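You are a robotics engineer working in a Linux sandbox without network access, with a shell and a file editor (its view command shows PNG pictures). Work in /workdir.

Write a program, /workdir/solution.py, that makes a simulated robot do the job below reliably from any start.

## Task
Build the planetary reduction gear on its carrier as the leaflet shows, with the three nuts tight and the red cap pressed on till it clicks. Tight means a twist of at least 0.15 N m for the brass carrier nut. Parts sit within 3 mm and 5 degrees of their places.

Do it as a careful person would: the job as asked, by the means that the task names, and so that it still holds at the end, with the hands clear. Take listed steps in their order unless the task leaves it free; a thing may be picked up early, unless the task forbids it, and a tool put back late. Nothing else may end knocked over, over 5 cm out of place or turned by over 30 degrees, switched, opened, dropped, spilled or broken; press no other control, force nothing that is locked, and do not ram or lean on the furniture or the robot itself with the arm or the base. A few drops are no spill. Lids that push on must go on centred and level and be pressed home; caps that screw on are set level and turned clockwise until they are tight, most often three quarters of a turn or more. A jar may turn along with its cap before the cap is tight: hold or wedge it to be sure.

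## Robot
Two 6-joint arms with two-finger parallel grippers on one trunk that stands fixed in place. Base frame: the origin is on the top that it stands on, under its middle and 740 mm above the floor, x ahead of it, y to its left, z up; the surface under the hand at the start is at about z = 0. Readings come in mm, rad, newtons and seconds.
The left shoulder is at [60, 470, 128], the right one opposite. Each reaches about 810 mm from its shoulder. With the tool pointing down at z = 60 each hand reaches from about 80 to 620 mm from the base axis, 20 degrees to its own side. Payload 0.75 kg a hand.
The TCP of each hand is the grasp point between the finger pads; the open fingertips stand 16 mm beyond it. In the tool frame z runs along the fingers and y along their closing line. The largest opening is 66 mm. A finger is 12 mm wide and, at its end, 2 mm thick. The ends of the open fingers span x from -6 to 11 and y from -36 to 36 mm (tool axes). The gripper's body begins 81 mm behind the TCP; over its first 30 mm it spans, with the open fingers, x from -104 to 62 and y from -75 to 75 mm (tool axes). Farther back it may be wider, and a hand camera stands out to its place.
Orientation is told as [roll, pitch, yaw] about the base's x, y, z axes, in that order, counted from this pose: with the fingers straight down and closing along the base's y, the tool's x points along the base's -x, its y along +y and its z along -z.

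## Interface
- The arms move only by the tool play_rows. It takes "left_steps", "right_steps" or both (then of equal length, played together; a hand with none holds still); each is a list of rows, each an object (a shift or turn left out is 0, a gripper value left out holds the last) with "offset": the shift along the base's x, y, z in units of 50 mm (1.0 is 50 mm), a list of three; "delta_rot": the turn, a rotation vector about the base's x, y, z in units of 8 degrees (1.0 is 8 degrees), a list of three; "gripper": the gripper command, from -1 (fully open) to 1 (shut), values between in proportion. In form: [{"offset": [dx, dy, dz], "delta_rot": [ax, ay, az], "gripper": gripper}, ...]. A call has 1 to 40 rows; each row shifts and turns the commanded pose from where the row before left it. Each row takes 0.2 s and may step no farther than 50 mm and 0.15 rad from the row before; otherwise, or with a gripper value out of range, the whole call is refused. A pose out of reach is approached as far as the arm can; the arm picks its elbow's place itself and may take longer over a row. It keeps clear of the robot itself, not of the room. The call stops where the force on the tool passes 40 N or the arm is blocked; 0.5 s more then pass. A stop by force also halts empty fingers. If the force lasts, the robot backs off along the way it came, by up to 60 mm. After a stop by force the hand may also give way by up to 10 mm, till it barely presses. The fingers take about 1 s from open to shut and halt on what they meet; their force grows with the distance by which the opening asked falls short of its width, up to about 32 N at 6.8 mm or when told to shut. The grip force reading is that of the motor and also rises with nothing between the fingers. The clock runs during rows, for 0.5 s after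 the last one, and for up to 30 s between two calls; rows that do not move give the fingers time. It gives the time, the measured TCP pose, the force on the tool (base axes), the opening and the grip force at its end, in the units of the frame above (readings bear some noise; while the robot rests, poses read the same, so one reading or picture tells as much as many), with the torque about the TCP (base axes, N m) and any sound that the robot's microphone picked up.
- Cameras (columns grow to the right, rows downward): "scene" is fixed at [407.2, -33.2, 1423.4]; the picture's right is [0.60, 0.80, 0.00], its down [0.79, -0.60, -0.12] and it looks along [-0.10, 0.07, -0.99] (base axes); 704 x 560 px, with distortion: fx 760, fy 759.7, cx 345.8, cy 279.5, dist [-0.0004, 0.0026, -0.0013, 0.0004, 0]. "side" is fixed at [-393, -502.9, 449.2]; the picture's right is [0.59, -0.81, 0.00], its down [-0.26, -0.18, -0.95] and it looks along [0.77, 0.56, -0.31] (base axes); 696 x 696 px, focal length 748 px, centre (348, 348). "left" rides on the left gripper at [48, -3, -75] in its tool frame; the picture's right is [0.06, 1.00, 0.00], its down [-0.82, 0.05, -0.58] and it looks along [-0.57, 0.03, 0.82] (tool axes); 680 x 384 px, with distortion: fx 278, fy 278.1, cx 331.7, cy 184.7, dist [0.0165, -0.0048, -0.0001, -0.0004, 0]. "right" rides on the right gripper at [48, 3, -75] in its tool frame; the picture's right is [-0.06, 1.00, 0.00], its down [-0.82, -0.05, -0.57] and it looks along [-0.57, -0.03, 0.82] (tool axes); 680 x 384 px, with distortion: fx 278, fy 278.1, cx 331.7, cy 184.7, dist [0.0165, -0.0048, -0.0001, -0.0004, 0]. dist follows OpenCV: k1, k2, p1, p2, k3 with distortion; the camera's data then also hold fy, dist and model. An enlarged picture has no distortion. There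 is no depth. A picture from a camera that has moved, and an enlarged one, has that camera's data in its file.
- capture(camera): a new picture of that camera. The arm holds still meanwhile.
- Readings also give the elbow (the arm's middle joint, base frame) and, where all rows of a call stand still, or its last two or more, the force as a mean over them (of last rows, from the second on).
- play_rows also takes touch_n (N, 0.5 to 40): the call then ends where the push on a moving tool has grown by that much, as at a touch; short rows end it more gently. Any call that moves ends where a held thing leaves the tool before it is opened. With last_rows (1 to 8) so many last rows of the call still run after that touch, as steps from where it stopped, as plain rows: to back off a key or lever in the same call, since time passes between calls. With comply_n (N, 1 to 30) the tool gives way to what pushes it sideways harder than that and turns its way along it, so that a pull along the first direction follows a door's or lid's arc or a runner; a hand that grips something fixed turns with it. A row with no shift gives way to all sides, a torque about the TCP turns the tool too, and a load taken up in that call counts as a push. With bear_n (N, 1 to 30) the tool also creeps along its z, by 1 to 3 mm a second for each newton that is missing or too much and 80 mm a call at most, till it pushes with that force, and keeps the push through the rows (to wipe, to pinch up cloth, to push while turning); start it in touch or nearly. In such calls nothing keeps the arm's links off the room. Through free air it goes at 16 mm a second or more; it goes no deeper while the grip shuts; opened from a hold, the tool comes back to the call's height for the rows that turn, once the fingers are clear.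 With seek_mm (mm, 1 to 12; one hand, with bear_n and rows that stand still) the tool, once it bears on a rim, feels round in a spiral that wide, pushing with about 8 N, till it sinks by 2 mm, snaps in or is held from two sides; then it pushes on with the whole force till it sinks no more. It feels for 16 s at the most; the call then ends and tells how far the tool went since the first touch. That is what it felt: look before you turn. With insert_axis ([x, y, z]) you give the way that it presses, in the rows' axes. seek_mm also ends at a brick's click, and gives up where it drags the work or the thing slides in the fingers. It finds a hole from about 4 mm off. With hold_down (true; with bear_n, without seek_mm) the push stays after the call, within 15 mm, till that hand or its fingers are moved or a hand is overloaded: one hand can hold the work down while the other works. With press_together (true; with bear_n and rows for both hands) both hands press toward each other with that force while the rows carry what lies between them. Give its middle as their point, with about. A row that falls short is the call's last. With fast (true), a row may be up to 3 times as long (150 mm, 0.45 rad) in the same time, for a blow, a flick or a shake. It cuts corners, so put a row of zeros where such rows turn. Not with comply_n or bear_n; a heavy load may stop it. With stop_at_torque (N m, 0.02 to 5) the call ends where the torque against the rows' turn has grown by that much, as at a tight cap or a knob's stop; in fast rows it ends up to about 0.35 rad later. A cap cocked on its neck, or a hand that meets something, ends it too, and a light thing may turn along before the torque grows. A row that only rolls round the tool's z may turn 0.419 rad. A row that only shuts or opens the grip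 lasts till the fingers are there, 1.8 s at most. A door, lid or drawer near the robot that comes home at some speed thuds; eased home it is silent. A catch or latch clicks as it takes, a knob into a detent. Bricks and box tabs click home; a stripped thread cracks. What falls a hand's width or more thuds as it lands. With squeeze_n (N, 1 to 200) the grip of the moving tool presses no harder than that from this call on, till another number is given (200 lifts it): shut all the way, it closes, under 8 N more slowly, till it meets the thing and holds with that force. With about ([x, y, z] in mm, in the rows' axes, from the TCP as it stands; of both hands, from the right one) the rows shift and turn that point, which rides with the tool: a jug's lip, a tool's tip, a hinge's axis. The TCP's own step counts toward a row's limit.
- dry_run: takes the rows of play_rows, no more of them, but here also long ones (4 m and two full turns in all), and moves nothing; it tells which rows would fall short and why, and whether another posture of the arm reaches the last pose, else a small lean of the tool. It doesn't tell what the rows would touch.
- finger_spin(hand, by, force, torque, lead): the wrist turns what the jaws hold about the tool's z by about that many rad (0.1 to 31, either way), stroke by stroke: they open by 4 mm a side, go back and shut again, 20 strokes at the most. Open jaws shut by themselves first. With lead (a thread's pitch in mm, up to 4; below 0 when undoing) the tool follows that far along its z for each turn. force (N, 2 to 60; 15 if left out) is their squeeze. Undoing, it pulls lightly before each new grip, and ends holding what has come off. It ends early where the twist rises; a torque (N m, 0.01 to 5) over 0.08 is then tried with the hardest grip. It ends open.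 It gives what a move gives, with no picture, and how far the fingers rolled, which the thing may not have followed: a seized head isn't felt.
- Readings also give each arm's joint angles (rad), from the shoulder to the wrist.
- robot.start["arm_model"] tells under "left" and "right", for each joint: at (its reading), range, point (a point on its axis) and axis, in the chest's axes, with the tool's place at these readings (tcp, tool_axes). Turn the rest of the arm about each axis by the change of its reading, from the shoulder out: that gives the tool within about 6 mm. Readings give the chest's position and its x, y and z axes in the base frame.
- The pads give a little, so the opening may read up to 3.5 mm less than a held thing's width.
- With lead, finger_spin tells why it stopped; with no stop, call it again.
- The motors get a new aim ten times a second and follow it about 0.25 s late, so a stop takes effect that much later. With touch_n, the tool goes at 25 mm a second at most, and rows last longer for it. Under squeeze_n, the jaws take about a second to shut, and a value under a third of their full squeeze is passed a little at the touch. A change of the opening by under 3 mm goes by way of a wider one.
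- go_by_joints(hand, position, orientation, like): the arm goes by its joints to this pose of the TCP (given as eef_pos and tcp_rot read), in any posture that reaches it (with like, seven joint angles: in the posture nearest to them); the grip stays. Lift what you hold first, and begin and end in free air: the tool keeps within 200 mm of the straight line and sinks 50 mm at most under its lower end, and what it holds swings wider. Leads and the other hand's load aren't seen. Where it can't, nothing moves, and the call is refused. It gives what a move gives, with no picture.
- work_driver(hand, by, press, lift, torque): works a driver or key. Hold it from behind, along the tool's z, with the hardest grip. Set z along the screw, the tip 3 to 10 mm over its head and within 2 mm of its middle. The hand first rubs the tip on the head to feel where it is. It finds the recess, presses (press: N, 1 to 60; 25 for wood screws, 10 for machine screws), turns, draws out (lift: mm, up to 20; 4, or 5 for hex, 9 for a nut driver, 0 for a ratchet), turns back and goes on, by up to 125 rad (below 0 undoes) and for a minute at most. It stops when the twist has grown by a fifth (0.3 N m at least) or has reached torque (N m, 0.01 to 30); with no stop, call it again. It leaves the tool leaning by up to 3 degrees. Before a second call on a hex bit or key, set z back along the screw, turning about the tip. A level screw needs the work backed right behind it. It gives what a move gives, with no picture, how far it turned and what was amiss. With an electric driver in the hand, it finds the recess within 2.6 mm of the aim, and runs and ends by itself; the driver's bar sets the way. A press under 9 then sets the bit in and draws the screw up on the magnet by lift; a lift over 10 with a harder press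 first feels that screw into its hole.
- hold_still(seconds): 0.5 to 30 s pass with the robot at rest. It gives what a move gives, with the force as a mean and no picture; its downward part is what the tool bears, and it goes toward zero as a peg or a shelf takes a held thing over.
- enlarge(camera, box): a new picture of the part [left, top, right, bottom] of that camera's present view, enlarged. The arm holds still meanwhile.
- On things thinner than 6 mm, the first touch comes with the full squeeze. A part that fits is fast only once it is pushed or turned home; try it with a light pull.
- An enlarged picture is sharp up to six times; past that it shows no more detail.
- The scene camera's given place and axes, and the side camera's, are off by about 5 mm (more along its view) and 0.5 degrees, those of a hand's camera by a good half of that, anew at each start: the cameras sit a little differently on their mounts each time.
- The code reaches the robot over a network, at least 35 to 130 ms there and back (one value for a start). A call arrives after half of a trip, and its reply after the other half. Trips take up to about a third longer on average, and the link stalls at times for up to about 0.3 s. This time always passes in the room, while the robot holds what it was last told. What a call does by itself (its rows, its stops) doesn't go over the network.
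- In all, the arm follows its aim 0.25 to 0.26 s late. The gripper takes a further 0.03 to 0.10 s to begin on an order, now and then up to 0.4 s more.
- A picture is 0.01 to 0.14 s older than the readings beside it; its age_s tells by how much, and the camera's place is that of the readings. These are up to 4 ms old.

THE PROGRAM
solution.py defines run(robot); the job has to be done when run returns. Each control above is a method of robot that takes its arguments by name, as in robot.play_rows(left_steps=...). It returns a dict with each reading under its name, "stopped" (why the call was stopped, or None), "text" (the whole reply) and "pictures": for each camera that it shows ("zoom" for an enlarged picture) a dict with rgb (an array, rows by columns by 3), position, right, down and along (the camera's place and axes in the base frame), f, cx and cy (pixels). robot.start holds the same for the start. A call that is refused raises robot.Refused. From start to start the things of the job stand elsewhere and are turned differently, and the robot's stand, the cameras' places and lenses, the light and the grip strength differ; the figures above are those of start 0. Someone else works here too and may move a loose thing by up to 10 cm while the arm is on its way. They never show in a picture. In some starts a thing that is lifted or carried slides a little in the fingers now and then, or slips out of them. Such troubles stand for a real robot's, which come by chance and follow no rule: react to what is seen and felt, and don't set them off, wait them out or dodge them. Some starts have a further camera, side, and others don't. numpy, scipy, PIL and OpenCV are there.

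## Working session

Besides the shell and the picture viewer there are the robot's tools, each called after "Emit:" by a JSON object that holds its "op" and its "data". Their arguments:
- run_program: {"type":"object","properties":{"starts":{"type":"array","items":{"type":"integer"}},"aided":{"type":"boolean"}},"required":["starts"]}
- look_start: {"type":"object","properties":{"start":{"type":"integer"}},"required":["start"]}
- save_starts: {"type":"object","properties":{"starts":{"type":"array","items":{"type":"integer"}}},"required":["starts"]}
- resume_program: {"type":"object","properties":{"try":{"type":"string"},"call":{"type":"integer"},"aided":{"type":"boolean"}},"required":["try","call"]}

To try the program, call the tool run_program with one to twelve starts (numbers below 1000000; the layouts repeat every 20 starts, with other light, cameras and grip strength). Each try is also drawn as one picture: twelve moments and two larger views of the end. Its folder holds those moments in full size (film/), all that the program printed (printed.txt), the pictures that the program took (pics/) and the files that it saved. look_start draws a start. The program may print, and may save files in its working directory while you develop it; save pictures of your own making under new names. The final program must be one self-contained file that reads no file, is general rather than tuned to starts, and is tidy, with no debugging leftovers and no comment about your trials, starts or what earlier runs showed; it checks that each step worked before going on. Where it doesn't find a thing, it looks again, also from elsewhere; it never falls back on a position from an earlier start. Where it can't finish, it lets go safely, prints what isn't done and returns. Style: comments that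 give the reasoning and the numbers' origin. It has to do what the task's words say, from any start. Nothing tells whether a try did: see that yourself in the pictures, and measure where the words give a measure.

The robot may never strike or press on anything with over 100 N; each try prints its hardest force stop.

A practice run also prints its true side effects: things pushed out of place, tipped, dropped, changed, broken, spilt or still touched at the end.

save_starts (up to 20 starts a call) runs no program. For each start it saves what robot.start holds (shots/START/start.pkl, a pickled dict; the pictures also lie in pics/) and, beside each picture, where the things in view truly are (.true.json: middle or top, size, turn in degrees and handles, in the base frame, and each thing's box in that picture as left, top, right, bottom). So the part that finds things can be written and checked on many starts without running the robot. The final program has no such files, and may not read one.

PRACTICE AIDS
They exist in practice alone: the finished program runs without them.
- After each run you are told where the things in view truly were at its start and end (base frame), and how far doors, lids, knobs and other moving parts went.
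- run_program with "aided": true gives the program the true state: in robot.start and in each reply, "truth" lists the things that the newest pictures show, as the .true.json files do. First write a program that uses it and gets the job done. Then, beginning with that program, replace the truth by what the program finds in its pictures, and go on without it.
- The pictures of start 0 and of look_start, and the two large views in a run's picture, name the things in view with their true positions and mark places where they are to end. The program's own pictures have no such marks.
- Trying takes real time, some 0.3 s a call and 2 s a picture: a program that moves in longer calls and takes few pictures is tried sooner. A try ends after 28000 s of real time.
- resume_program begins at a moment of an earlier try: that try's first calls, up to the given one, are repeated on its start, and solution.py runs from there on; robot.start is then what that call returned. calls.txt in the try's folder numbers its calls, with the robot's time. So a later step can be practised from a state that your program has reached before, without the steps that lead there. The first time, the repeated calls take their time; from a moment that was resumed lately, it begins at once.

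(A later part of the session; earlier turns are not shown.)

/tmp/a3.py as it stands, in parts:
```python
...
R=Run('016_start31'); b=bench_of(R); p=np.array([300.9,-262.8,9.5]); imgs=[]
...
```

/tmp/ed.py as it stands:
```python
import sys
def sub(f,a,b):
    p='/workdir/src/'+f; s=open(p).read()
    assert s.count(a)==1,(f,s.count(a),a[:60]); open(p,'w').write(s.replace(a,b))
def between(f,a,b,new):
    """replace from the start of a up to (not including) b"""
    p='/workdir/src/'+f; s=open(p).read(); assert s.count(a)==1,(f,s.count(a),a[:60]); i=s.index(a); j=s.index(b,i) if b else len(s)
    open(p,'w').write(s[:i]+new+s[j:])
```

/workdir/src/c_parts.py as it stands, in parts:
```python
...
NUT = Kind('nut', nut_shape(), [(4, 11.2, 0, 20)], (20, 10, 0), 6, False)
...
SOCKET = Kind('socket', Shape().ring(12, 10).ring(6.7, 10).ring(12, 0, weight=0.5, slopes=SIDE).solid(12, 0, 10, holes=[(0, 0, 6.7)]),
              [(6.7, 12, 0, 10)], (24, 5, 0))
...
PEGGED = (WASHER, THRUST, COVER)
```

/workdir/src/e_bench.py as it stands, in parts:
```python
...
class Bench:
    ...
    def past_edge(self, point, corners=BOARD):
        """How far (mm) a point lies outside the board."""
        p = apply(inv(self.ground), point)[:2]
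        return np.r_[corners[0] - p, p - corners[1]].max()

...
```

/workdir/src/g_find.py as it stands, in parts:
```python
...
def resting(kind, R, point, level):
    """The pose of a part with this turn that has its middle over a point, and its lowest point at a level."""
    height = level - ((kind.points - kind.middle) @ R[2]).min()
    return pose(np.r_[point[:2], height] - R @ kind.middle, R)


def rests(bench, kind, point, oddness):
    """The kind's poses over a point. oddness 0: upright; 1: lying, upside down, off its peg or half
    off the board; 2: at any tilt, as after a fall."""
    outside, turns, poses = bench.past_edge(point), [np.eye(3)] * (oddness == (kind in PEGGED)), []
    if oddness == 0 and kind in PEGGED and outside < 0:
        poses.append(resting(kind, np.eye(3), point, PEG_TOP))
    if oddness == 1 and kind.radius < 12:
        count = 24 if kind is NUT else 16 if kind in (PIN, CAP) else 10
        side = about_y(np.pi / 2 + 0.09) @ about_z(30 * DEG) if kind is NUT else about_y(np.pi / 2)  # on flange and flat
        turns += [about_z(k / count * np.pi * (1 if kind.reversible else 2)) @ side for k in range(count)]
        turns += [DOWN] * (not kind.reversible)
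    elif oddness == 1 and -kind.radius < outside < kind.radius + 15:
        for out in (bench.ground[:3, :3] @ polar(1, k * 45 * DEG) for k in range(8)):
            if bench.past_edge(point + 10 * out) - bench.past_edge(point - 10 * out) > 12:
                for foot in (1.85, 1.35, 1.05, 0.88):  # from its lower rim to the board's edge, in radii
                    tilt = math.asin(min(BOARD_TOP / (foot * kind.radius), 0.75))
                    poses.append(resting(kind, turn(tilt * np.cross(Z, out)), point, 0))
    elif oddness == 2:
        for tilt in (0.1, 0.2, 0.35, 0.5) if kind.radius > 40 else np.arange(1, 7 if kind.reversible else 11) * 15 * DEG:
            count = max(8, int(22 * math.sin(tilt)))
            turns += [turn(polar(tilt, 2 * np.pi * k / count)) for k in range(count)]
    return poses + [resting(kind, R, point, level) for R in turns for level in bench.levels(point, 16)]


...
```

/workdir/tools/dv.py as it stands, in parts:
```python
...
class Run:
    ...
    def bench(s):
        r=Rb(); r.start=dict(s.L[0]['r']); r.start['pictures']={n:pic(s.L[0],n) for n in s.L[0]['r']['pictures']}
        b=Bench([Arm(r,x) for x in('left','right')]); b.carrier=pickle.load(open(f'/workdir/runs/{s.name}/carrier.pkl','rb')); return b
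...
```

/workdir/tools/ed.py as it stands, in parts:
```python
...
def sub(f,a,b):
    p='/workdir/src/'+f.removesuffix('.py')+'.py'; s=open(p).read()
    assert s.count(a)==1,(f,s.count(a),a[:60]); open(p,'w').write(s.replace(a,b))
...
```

```bash
cd /workdir; cat src/b_vision.py; cat /tmp/x_drop.py
```

```text
# --------------------------------------------------------------------------------------------
# Seeing: edge models of known things are fitted to the sharp edges of a picture. Bare metal
# mirrors whatever is round it, so its outline is trusted and its shade is not.
# --------------------------------------------------------------------------------------------

class Shape:
    """The edges that a thing shows, and the upright cylinders with which it hides others."""

    def __init__(self):
        self.points, self.along, self.length = np.zeros((0, 3)), np.zeros((0, 3)), np.zeros(0)
        self.faces = np.zeros((0, 2, 3))  # an edge shows only if one of its two faces does
        self.rods, self.solids = [], []
        self.side_on = self               # what it shows when it is seen from far off its axis

    def _add(self, points, along, length, faces=None):
        self.points = np.vstack([self.points, points])
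        self.along = np.vstack([self.along, along])
        self.length = np.r_[self.length, np.full(len(points), length)]
        self.faces = np.vstack([self.faces, np.zeros((len(points), 2, 3)) if faces is None else faces])
        return self

    def ring(self, r, z, at=(0, 0), weight=1.0, slopes=None):
        """slopes: how far the normals of its two faces lean outward from straight up."""
        n = 32 if r < 8 else 48 if r < 25 else 128
        a = (np.arange(n) + 0.5) * 2 * np.pi / n
        out = np.c_[np.cos(a), np.sin(a), np.zeros(n)]
        faces = None if slopes is None else np.stack([out * np.sin(s) + Z * np.cos(s) for s in slopes], 1)
        return self._add(r * out + (at[0], at[1], z), np.cross(Z, out), weight * 2 * np.pi * r / n, faces)

    def tube(self, r, z0, z1, bevel, at=(0, 0), bore=0.0, bore_bevel=0.0, foot=True):
        """A turned body with bevelled edges; r may be 0 for a bore alone."""
        for radius, cut, way in ((r, bevel, 1), (bore, bore_bevel, -1)):
            if radius:
                lean = way * np.pi / 4
                self.ring(radius - way * cut, z1, at, slopes=(0, lean))
                self.ring(radius, z1 - cut, at, slopes=(lean, 2 * lean))
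                if foot:
                    self.ring(radius, z0 + cut, at, slopes=(2 * lean, 3 * lean))
                    self.ring(radius - way * cut, z0, at, slopes=(3 * lean, 4 * lean))
        if r:
            self.rod(r, z0 + bevel * foot, z1 - bevel, at)
            self.solid(r, z0 + bevel * foot, z1 - bevel, at, [(at[0], at[1], bore)] if bore else [])
        return self

    def line(self, a, b, n=6, faces=None, weight=1.0):
        a, b = np.array(a, float), np.array(b, float)
        return self._add(a + np.outer((np.arange(n) + 0.5) / n, b - a), np.tile(unit(b - a), (n, 1)),
                         weight * np.linalg.norm(b - a) / n, None if faces is None else np.tile(faces, (n, 1, 1)))

    def block(self, corners, z0, z1, n=6, weight=1.0):
        """A prism on corners that run anticlockwise."""
        corners = [np.array([x, y, 0.0]) for x, y, *_ in corners]
        walls = [unit(np.cross(b - a, Z)) for a, b in zip(corners, corners[1:] + corners[:1])]
        for k, (a, b) in enumerate(zip(corners, corners[1:] + corners[:1])):
            self.line(a + z1 * Z, b + z1 * Z, n, (walls[k], Z), weight)
            self.line(a + z0 * Z, b + z0 * Z, n, (walls[k], walls[k]), weight / 2)
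            self.line(a + z0 * Z, a + z1 * Z, 8, (walls[k - 1], walls[k]), weight / 2)
        return self

    def teeth(self, count, z, flank, walls=False):
        """A gear's face; flank lists (radius, half thickness) from a tooth's root to its tip.
        walls: also what shows only from the side, the other face and the teeth's ridges."""
        side = [(r, math.asin(half / r)) for r, half in flank]
        tooth = [(r, -a) for r, a in side] + side[::-1]
        corners = [polar(r, a + 2 * np.pi * k / count) for k in range(count) for r, a in tooth]
        for a, b in zip(corners, corners[1:] + corners[:1]):
            wall = unit(np.cross(b - a, Z))
            self.line(a + z * Z, b + z * Z, 1, (Z, wall if walls else Z))
            if walls:
                self.line(a, b, 1, (-Z, wall))
        for tip in (polar(flank[-1][0], 2 * np.pi * k / count) for k in range(count) if walls):
            self.line(tip, tip + z * Z)
        return self

    def rod(self, r, z0, z1, at=(0, 0)):
        """The two sides of a cylinder's outline, which depend on where it is seen from."""
        self.rods.append((at[0], at[1], r, z0, z1))
        return self

    def solid(self, r, z0, z1, at=(0, 0), holes=()):
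        self.solids.append((at[0], at[1], r, z0, z1, holes))
        return self

    def hides(self, points, eye):
        """Which points are hidden from the eye (both in this shape's axes)."""
        ray = eye - points
        rise = np.where(np.abs(ray[:, 2]) < 1e-6, 1e-6, ray[:, 2])
        flat = np.maximum((ray[:, :2] ** 2).sum(1), 1e-9)
        hidden = np.zeros(len(points), bool)
        skin = 0.06  # an edge must not be hidden by the face that it lies on
        for x, y, r, z0, z1, holes in self.solids:
            ta, tb = (z0 + skin - points[:, 2]) / rise, (z1 - skin - points[:, 2]) / rise
            t0, t1 = np.maximum(np.minimum(ta, tb), 0), np.minimum(np.maximum(ta, tb), 1)
            off = points[:, :2] - (x, y)
            t = np.clip(-(off * ray[:, :2]).sum(1) / flat, t0, np.maximum(t0, t1))
            hit = (t1 > t0) & (((off + t[:, None] * ray[:, :2]) ** 2).sum(1) < (r - skin) ** 2)
            for hx, hy, hr in holes:
                off = points[:, :2] - (hx, hy)
                ends = [((off + s[:, None] * ray[:, :2]) ** 2).sum(1) for s in (t0, t1)]
                hit &= np.maximum(*ends) > (hr + skin) ** 2
            hidden |= hit
        return hidden

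    def edges(self, eye):
        """Points, directions and lengths of the edges seen from the eye."""
        facing = (np.einsum('ifk,ik->if', self.faces, eye - self.points) >= 0).any(1)
        points, along, length = [self.points[facing]], [self.along[facing]], [self.length[facing]]
        for x, y, r, z0, z1 in self.rods:
            off = eye[:2] - (x, y)
            if np.hypot(*off) > r:
                n = 6 if z1 - z0 < 8 else 16
                z = z0 + (np.arange(n) + 0.5) * (z1 - z0) / n
                for side in (-1, 1):
                    foot = polar(r, heading(off) + side * np.arccos(r / np.hypot(*off))) + (x, y, 0)
                    points.append(foot + np.outer(z, Z))
                    along.append(np.tile(Z, (n, 1)))
                    length.append(np.full(n, (z1 - z0) / n))
        points, along, length = np.vstack(points), np.vstack(along), np.concatenate(length)
        seen = ~self.hides(points, eye)
        return points[seen], along[seen], length[seen]


def camera_pose(picture):
    axes = np.array([picture['right'], picture['down'], picture['along']], float).T
    return pose(picture['position'], Rotation.from_matrix(axes).as_matrix())


def redness(rgb):
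    """Over 2.5 for the cap, even under glare; under 1 for wood, brass and steel in any tint of light."""
    return np.sqrt(rgb.astype(np.float32) + 8) @ np.float32([1, -1.5, 0.5])


def edge_tensor(image, faintest):
    """The products xx, xy and yy of a picture's slopes, and the least power that stands out from its grain."""
    smooth = cv2.GaussianBlur(image, (0, 0), 0.8)
    gx, gy = (np.atleast_3d(cv2.Scharr(smooth, cv2.CV_32F, *d, scale=1 / 32)) for d in ((1, 0), (0, 1)))
    tensor = np.dstack([(gx * gx).sum(2), (gx * gy).sum(2), (gy * gy).sum(2)])
    return tensor, 14 * float(np.median(tensor[::4, ::4, 0] + tensor[::4, ::4, 2])) + faintest


class View:
    """A picture without distortion, with the strength and direction of its edges."""
    BINS = 8

    def __init__(self, picture, T=None):
        self.rgb, self.T = picture['rgb'], T  # T: where the camera truly is
        self.f, self.centre = float(picture['f']), np.array([picture['cx'], picture['cy']], float)
        if 'dist' in picture:
            K = np.array([[self.f, 0, self.centre[0]], [0, picture['fy'], self.centre[1]], [0, 0, 1]])
            pinhole = np.array([[self.f, 0, self.centre[0]], [0, self.f, self.centre[1]], [0, 0, 1]])
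            maps = cv2.initUndistortRectifyMap(K, np.asarray(picture['dist'], float), None, pinhole,
                                               self.rgb.shape[1::-1], cv2.CV_32FC1)
            self.rgb = cv2.remap(self.rgb, *maps, cv2.INTER_LINEAR, borderMode=cv2.BORDER_REPLICATE)
        self.size = np.array(self.rgb.shape[1::-1])
        self.blind = np.zeros(self.rgb.shape[:2], np.uint8)  # where the fingers are
        self.hiders = []                                     # (shape, pose in the camera's axes)
        self.muted = np.zeros((self.BINS, *self.blind.shape), np.uint8)  # known edges, by direction
        self.tensor, self.floor = edge_tensor(np.sqrt(self.rgb.astype(np.float32) + 8), 0.004)  # the root evens out the grain
        self._maps = {}

    def keep_red(self):
        """Keeps only the outlines of red things, and the edges within them."""
        red = redness(self.rgb)
        outlines, floor = edge_tensor(np.maximum(red, 0.5), 0.03)
        within = cv2.blur(red, (3, 3)) > 2
        self.tensor, self._maps = self.tensor * cv2.blur(np.float32(within), (3, 3))[..., None] + outlines * self.floor / floor, {}

    def project(self, points):
        return self.centre + self.f * points[..., :2] / np.maximum(points[..., 2:], 1e-3)

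    def pixel(self, points):
        """Where points of the base frame are in the picture."""
        return self.project(apply(inv(self.T), points))

    def place(self, pixel, height):
        """The point at this height that a pixel shows."""
        ray = self.T[:3, :3] @ np.r_[(pixel - self.centre) / self.f, 1.0]
        return self.T[:3, 3] + ray * (height - self.T[2, 3]) / ray[2]

    def scale(self, point):
        """Pixels to the mm at a point of the base frame."""
        return self.f / max(apply(inv(self.T), point)[2], 20)

    def silhouette(self, points, margin=0):
        """The pixels within the hull of these points (camera's axes)."""
        hull = cv2.convexHull(np.clip(self.project(points), -1e5, 1e5).astype(np.int32))
        mask = cv2.fillConvexPoly(np.zeros_like(self.blind), hull, 1)
        return cv2.polylines(mask, [hull], True, 1, 2 * margin + 1) > 0

    def ignore(self, mask):
        self.blind[mask] = 1
        for maps in self._maps.values():
            maps[:, mask] = 0

    def mute(self, shape, T, margin):
        """Keeps the edges of a known thing (base frame) out of the slides, but not those that cross them."""
        _, _, uv, normal, length, _ = self.outline(shape, inv(self.T) @ T, whole=True)
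        half = np.maximum(length, 8)[:, None] / 2 * normal[:, ::-1] * (1, -1)
        strokes, bins = np.stack([uv - half, uv + half], 1).round().astype(np.int32), self.bins(normal)
        for k, layer in enumerate(self.muted):
            cv2.polylines(layer, list(strokes[(bins - k + 1) % self.BINS < 3]), False, 1, 2 * margin + 1)
        for maps in self._maps.values():
            maps[self.muted > 0] = 0

    def bins(self, normal):
        return np.round(np.arctan2(normal[:, 1], normal[:, 0]) * self.BINS / np.pi).astype(int) % self.BINS

    def outline(self, shape, T, whole=False):
        """The edges of shape at T (camera's axes) that this picture should show, and their share of all."""
        eye = inv(T)[:3, 3]
        points, along, length = (shape if unit(eye)[2] > 0.75 else shape.side_on).edges(eye)
        P, D = apply(T, points), along @ T[:3, :3].T
        uv = self.project(P)
        keep = (P[:, 2] > 20) & (uv > 3).all(1) & (uv < self.size - 4).all(1)
        if not whole:
            keep[keep] = self.blind[uv[keep, 1].astype(int), uv[keep, 0].astype(int)] == 0
        for other, where in self.hiders:
            if keep.any():
                back = inv(where)
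                keep[keep] = ~other.hides(apply(back, P[keep]), back[:3, 3])
        share = length[keep].sum() / max(length.sum(), 1e-9)
        points, P, D, uv, length = points[keep], P[keep], D[keep], uv[keep], length[keep]
        tangent = self.f * (D[:, :2] - P[:, :2] * D[:, 2:] / P[:, 2:]) / P[:, 2:]
        scale = np.maximum(np.linalg.norm(tangent, axis=1), 1e-6)
        normal = np.c_[-tangent[:, 1], tangent[:, 0]] / scale[:, None]
        return points, P, uv, normal, length * scale, share

    def crossings(self, uv, normal, reach):
        """Along each normal: where edges of that direction cross it, and how clear each is."""
        s = np.arange(-np.ceil(reach) - 1, np.ceil(reach) + 1.1, 1.0, dtype=np.float32)
        at = (uv[:, None, :] + s[None, :, None] * normal[:, None, :]).astype(np.float32)
        t = cv2.remap(self.tensor, at[..., 0], at[..., 1], cv2.INTER_LINEAR)
        nx, ny = normal[:, :1], normal[:, 1:]
        power = np.maximum(t[..., 0] * nx * nx + 2 * t[..., 1] * nx * ny + t[..., 2] * ny * ny, 0)
        g = np.sqrt(power)
        before, mid, after = g[:, :-2], g[:, 1:-1], g[:, 2:]
        peak = (mid >= before) & (mid > after)
        shift = 0.5 * (before - after) / np.minimum(before - 2 * mid + after, -1e-9)
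        square = (power / (t[..., 0] + t[..., 2] + 1e-9))[:, 1:-1] ** 4
        clear = np.where(peak, square * mid ** 2 / (mid ** 2 + self.floor), 0)
        return s[1:-1] + np.where(peak, shift, 0), clear

    def direction_maps(self, slack):
        """Per direction: how clear (0 to 255) an edge of that direction lies within slack pixels."""
        if slack not in self._maps:
            a, b, c = cv2.split(self.tensor)
            power = a + c
            g = np.sqrt(power)
            sharp = np.clip(3 * (g - cv2.blur(g, (7, 7))) / (g + 1e-6), 0, 1)  # not soft shadows
            clear = sharp * power / (power + self.floor)
            cos2, sin2 = (a - c) / (power + 1e-9), 2 * b / (power + 1e-9)
            kernel = np.ones((2 * slack + 1,) * 2, np.uint8)
            maps = []
            for k in range(self.BINS):
                angle = 2 * np.pi * k / self.BINS
                fits = np.clip((cos2 * np.float32(np.cos(angle)) + sin2 * np.float32(np.sin(angle)) - 0.6) / 0.3, 0, 1)
                maps.append(cv2.blur(cv2.dilate(np.uint8(255 * clear * fits + 0.5), kernel), (3, 3)))
            self._maps[slack] = np.array(maps) * ((self.blind | self.muted) == 0)
            self._maps[slack][:, [0, -1]] = self._maps[slack][:, :, [0, -1]] = 0
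        return self._maps[slack]

    def slide(self, shape, T, reach, slack=2, most=120):
        """Slides the outline over the picture: the best score and the shift (pixels) that gave it."""
        _, _, uv, normal, length, share = self.outline(shape, T, whole=True)
        if share < 0.15:
            return 0.0, np.zeros(2)
        marks = np.searchsorted(np.cumsum(length), (np.arange(most) + 0.5) * length.sum() / most)
        uv, k = uv[marks], self.bins(normal[marks])
        steps = np.arange(-(reach // slack), reach // slack + 1).astype(int) * slack
        u = np.clip(np.round(uv[:, :1]).astype(int) + steps, 0, self.size[0] - 1)
        v = np.clip(np.round(uv[:, 1:]).astype(int) + steps, 0, self.size[1] - 1)
        score = self.direction_maps(slack)[k[:, None, None], v[:, :, None], u[:, None, :]].sum(0, np.uint16) / (255 * most)
        row, column = np.unravel_index(score.argmax(), score.shape)
        return float(score[row, column]), steps[[column, row]]

    def fit(self, shape, T, doubt, reach=8.0, expected=None):
        """Moves T till the outline lies on the picture's edges.

        doubt is the covariance of T's step from expected. The pull of each edge fades with its
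        distance, over a range that narrows from reach to a pixel.
        """
        expected = T if expected is None else expected
        belief = np.linalg.inv(doubt)
        ranges = [reach]
        while ranges[-1] > 1.0:
            ranges.append(max(ranges[-1] / 2, 1.0))
        for width in ranges + [1.0]:
            points, P, uv, normal, length, share = self.outline(shape, T)
            if len(uv) < 8:
                return Fit(expected, doubt)
            offsets, clear = self.crossings(uv, normal, 2.5 * width)
            push = self.f * np.c_[normal, -(normal * P[:, :2]).sum(1) / P[:, 2]] / P[:, 2:] @ T[:3, :3]
            J = np.c_[push, np.cross(points, push)]
            count = length / 12  # errors along an edge are alike over about 12 pixels
            strayed, step = step_between(expected, T), np.zeros(6)
            for _ in range(4):
                pull = clear * np.exp(-0.5 * ((offsets - (J @ step)[:, None]) / width) ** 2)
                total = pull.sum(1)
                target = (pull * offsets).sum(1) / (total + 1e-9)
                weight = count * total / (total + 0.25) / max(0.7, 0.5 * width) ** 2
                information = J.T @ (weight[:, None] * J) + belief
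                step = np.linalg.solve(information, J.T @ (weight * target) - belief @ strayed)
            T = nudged(T, step)
        match = (clear * np.exp(-0.5 * ((offsets - (J @ step)[:, None]) / 1.2) ** 2)).max(1)
        # Straight clutter can match one or two sides of an outline, but not all of them.
        outward = normal * np.sign(((uv - (uv.min(0) + uv.max(0)) / 2) * normal).sum(1))[:, None]
        sides = np.maximum(outward @ polar(1, np.arange(8) * np.pi / 4, np.zeros(8))[:2], 0) ** 4 * length[:, None]
        weakest = (match @ sides / (sides.sum(0) + 0.005 * length.sum())).min()
        return Fit(T, np.linalg.inv(information), match @ length / length.sum(), weakest, length.sum(), share)


class Fit:
    """A fitted pose and its covariance. share: how much of the outline is in sight; length: that in
    pixels; score: how much of it lies on edges; weakest: the same for its worst side."""

    def __init__(self, T, covariance, score=0.0, weakest=0.0, length=0.0, share=0.0):
        self.T, self.covariance, self.score, self.weakest = T, covariance, score, weakest
        self.length, self.share, self.quality = length, share, (score + weakest) / 2


def spread(shifts, turns, T=np.eye(4)):
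    """The covariance of a thing at T in a frame that is this unsure (mm and rad, by its axes)."""
    C = carried(T)
    return C @ np.diag(np.r_[np.broadcast_to(shifts, 3), np.broadcast_to(turns, 3)] ** 2) @ C.T

# ---- development only: lets go of parts in mid-carry to exercise the recovery ----
import random as _random, os as _os
_rng = _random.Random(_os.getcwd())
_travel, _dropped = Bench.travel, set()
DROP_P = 0.35
def _travel_and_drop(self, arm, goal, opening=None):
    if arm.held and DEV.robot.tag not in _dropped and _rng.random() < DROP_P:
        _dropped.add(DEV.robot.tag)
        for other in self.arms:
            if other is not arm: self.park(other)
        self.active = arm
        path = self.route(arm, goal, opening)
        k = _rng.randrange(1, len(path) + 1); play = arm.play
        def cut(rows, **options):
            del arm.play
            j = min(k, len(rows) - 1)
            rows = rows[:j] + [dict(rows[j], **grip_row(min(66, arm.width + 7)))] + (rows[j + 1:] + [{}] * 3)[:3]
            for first in range(0, len(rows), 40): play(rows[first:first + 40])
            play([grip_row(0)])
            arm.lose_aim()
            DEV.note('FORCED DROP', arm.held.name, k, len(path), apply(inv(self.carrier), apply(arm.tool() @ arm.hold, arm.held.middle)), arm.width)
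            raise Setback('forced drop of the ' + arm.held.name)
        arm.play = cut
        arm.follow(path)
    _travel(self, arm, goal, opening)
Bench.travel = _travel_and_drop
```

```bash
cd /workdir; cat tools/ed.py; cat > /tmp/e1.py <<'EOF'
exec(open('/workdir/tools/ed.py').read())
sub('g_find','''    height = level - ((kind.points - kind.middle) @ R[2]).min()
''','''    height = level - ((kind.points - kind.middle) @ R[2]).min()
    height -= 1.5 * (kind is NUT and abs(R[2, 2]) < 0.2)  # it lies on a flat
''')
sub('g_find','''    outside, turns, poses = bench.past_edge(point), [np.eye(3)] * (oddness == (kind in PEGGED)), []
''','''    if kind is SOCKET and oddness:
        return []
    outside, turns, poses = bench.past_edge(point), [np.eye(3)] * (oddness == (kind in PEGGED)), []
''')
EOF
python /tmp/e1.py; grep -n "identify\|doubtful" runs/018_start60/out.txt | head -40; grep -c "identify" runs/01[78]_*/out.txt
```

```text
import sys
def sub(f,a,b):
    p='/workdir/src/'+f.removesuffix('.py')+'.py'; s=open(p).read()
    assert s.count(a)==1,(f,s.count(a),a[:60]); open(p,'w').write(s.replace(a,b))
def between(f,a,b,new):
    """replace from the start of a up to (not including) b"""
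    p='/workdir/src/'+f.removesuffix('.py')+'.py'; s=open(p).read(); assert s.count(a)==1,(f,s.count(a),a[:60]); i=s.index(a); j=s.index(b,i) if b else len(s)
    open(p,'w').write(s[:i]+new+s[j:])
42:82 doubtful v59 washer [ 292.8 -119.6   13. ] t0 q0.66 s0.70 w6.5
43:85 identify v85 washer [ 295.  -122.8   22.5] t0 q0.74 s0.78 w8.5 | pin [ 285.7 -122.1   32.4] t0 q0.44 s0.49 w2.0
45:85 doubtful v79 cage [193.1 385.3  20. ] t0 q0.62 s0.67 w4.5
47:89 identify v89 cage [193.  385.5  20.2] t0 q0.74 s0.78 w7.9
49:89 doubtful v55 pin [ 499.7 -157.1   17.9] t0 q0.62 s0.73 w3.6
50:92 identify v92 pin [ 500.3 -157.3   18. ] t0 q0.60 s0.73 w3.7 | nut [ 505.5 -157.5   11.6] t0 q0.21 s0.24 w-0.5
52:92 doubtful v64 cage [154.4 249.4   9.1] t89 q0.56 s0.61 w2.7
53:95 identify v95 cage [155.2 250.2   8. ] t90 q0.57 s0.65 w4.2 | cage [155.1 249.7   9.9] t85 q0.33 s0.47 w1.1
57:97 identify v97 pin [185.6 -14.5  28.9] t0 q0.68 s0.79 w4.5 | pin [187.6 -16.   18. ] t88 q0.14 s0.26 w-1.2
71:115 identify v115 pin [ 375.  -179.1   29.9] t0 q0.57 s0.76 w3.5 | pin [ 373.3 -176.1   18.1] t90 q0.17 s0.28 w-0.9
78:130 identify v130 pin [121.2  87.6  17.3] t1 q0.73 s0.78 w5.0 | pin [120.4  88.8   5.5] t87 q0.14 s0.24 w-1.3
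93:149 identify v149 pin [ 499.8 -157.5   18.4] t1 q0.57 s0.66 w3.3 | pin [ 490.6 -167.4    5.8] t89 q0.09 s0.17 w-1.7
100:165 identify v165 pin [121.   89.7  17.2] t0 q0.67 s0.76 w4.5 | pin [119.9  90.    6. ] t89 q0.14 s0.24 w-1.2
119:187 identify v187 thrust ring [421.2  85.5  22. ] t0 q0.71 s0.76 w9.0
137:208 identify v208 washer [296.6  -5.   21.6] t0 q0.89 s0.93 w11.3
152:226 identify v226 washer [297.2 -63.   21.9] t0 q0.80 s0.83 w9.4
167:244 identify v244 washer [ 297.1 -120.9   21.9] t0 q0.88 s0.92 w10.9
182:262 identify v262 cage [372.3  94.2  20.3] t0 q0.73 s0.77 w7.7 | cage [370.3  92.9  20. ] t89 q0.25 s0.31 w0.1
201:284 identify v284 cage [193.3 385.4  20.2] t0 q0.77 s0.82 w8.4
218:304 identify v304 cage [154.9 250.4   8.3] t90 q0.62 s0.67 w5.6 | cage [154.5 249.5   8.9] t96 q0.27 s0.42 w0.3
229:322 identify v322 cage [ 80.9 129.8   7.5] t0 q0.86 s0.90 w9.8 | cage [ 78.8 129.1  11.2] t90 q0.31 s0.35 w0.7
244:340 identify v340 sun [421.  175.6  29.6] t0 q0.79 s0.85 w12.6
263:361 identify v361 planet [292.2 381.1  20.8] t0 q0.81 s0.84 w9.9
285:383 identify v383 planet [289.3 464.   20.4] t0 q0.92 s0.95 w11.1
312:408 identify v408 planet [217.1 461.   20.3] t0 q0.73 s0.78 w8.5
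342:431 identify v431 annulus [397.8 330.6  21.7] t0 q0.80 s0.84 w13.3
383:480 identify v480 cover [404.9 -34.3  29. ] t0 q0.84 s0.87 w18.0
405:507 identify v507 nut [ 303.2 -223.7   22.3] t0 q0.64 s0.69 w4.8 | nut [ 302.5 -224.3   20. ] t179 q0.23 s0.29 w-0.3
412:522 identify v522 nut [122.1  89.8   9.2] t0 q0.78 s0.81 w6.6 | nut [119.2  89.4   9.8] t93 q0.21 s0.27 w-0.5
450:579 identify v579 nut [ 345.5 -134.    22.6] t0 q0.62 s0.67 w4.6 | nut [ 347.1 -135.8   22.9] t90 q0.21 s0.33 w-0.4
458:595 identify v595 nut [122.4  90.    9.4] t0 q0.79 s0.82 w6.7 | nut [119.9  91.3   9.8] t95 q0.22 s0.35 w-0.3
499:655 identify v655 nut [ 456.7 -218.1   22.1] t0 q0.04 s0.07 w-2.6
500:655 identify v655 pin [ 465.3 -224.5   17.6] t85 q0.20 s0.38 w-0.6 | nut [ 456.7 -218.1   22.1] t0 q0.04 s0.07 w-2.6
504:664 identify v664 nut [ 391.8 -159.4   23.1] t0 q0.56 s0.60 w3.9 | nut [ 389.5 -157.7   22.5] t97 q0.19 s0.26 w-0.7
511:679 identify v679 nut [122.3  89.7   9.4] t0 q0.78 s0.81 w6.6 | nut [119.7  90.6  11. ] t96 q0.22 s0.35 w-0.4
551:737 identify v737 cap [ 194.3 -156.5   16.9] t0 q0.94 s0.95 w8.4 | cap [ 194.4 -156.5   16.9] t179 q0.56 s0.57 w4.9
558:747 identify v747 cap [ 194.6 -157.2   16.8] t0 q0.73 s0.80 w6.7 | cap [ 194.6 -157.1   16.6] t175 q0.43 s0.45 w3.1
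runs/017_start41/out.txt:37
runs/017_start45/out.txt:29
runs/017_start47/out.txt:37
runs/017_start51/out.txt:36
runs/017_start54/out.txt:40
runs/017_start56/out.txt:37
runs/017_start59/out.txt:34
runs/017_start84/out.txt:33
runs/018_start60/out.txt:33
runs/018_start66/out.txt:32
runs/018_start68/out.txt:30
runs/018_start69/out.txt:40
runs/018_start70/out.txt:41
runs/018_start73/out.txt:31
runs/018_start75/out.txt:36
runs/018_start77/out.txt:34
runs/018_start78/out.txt:31
```

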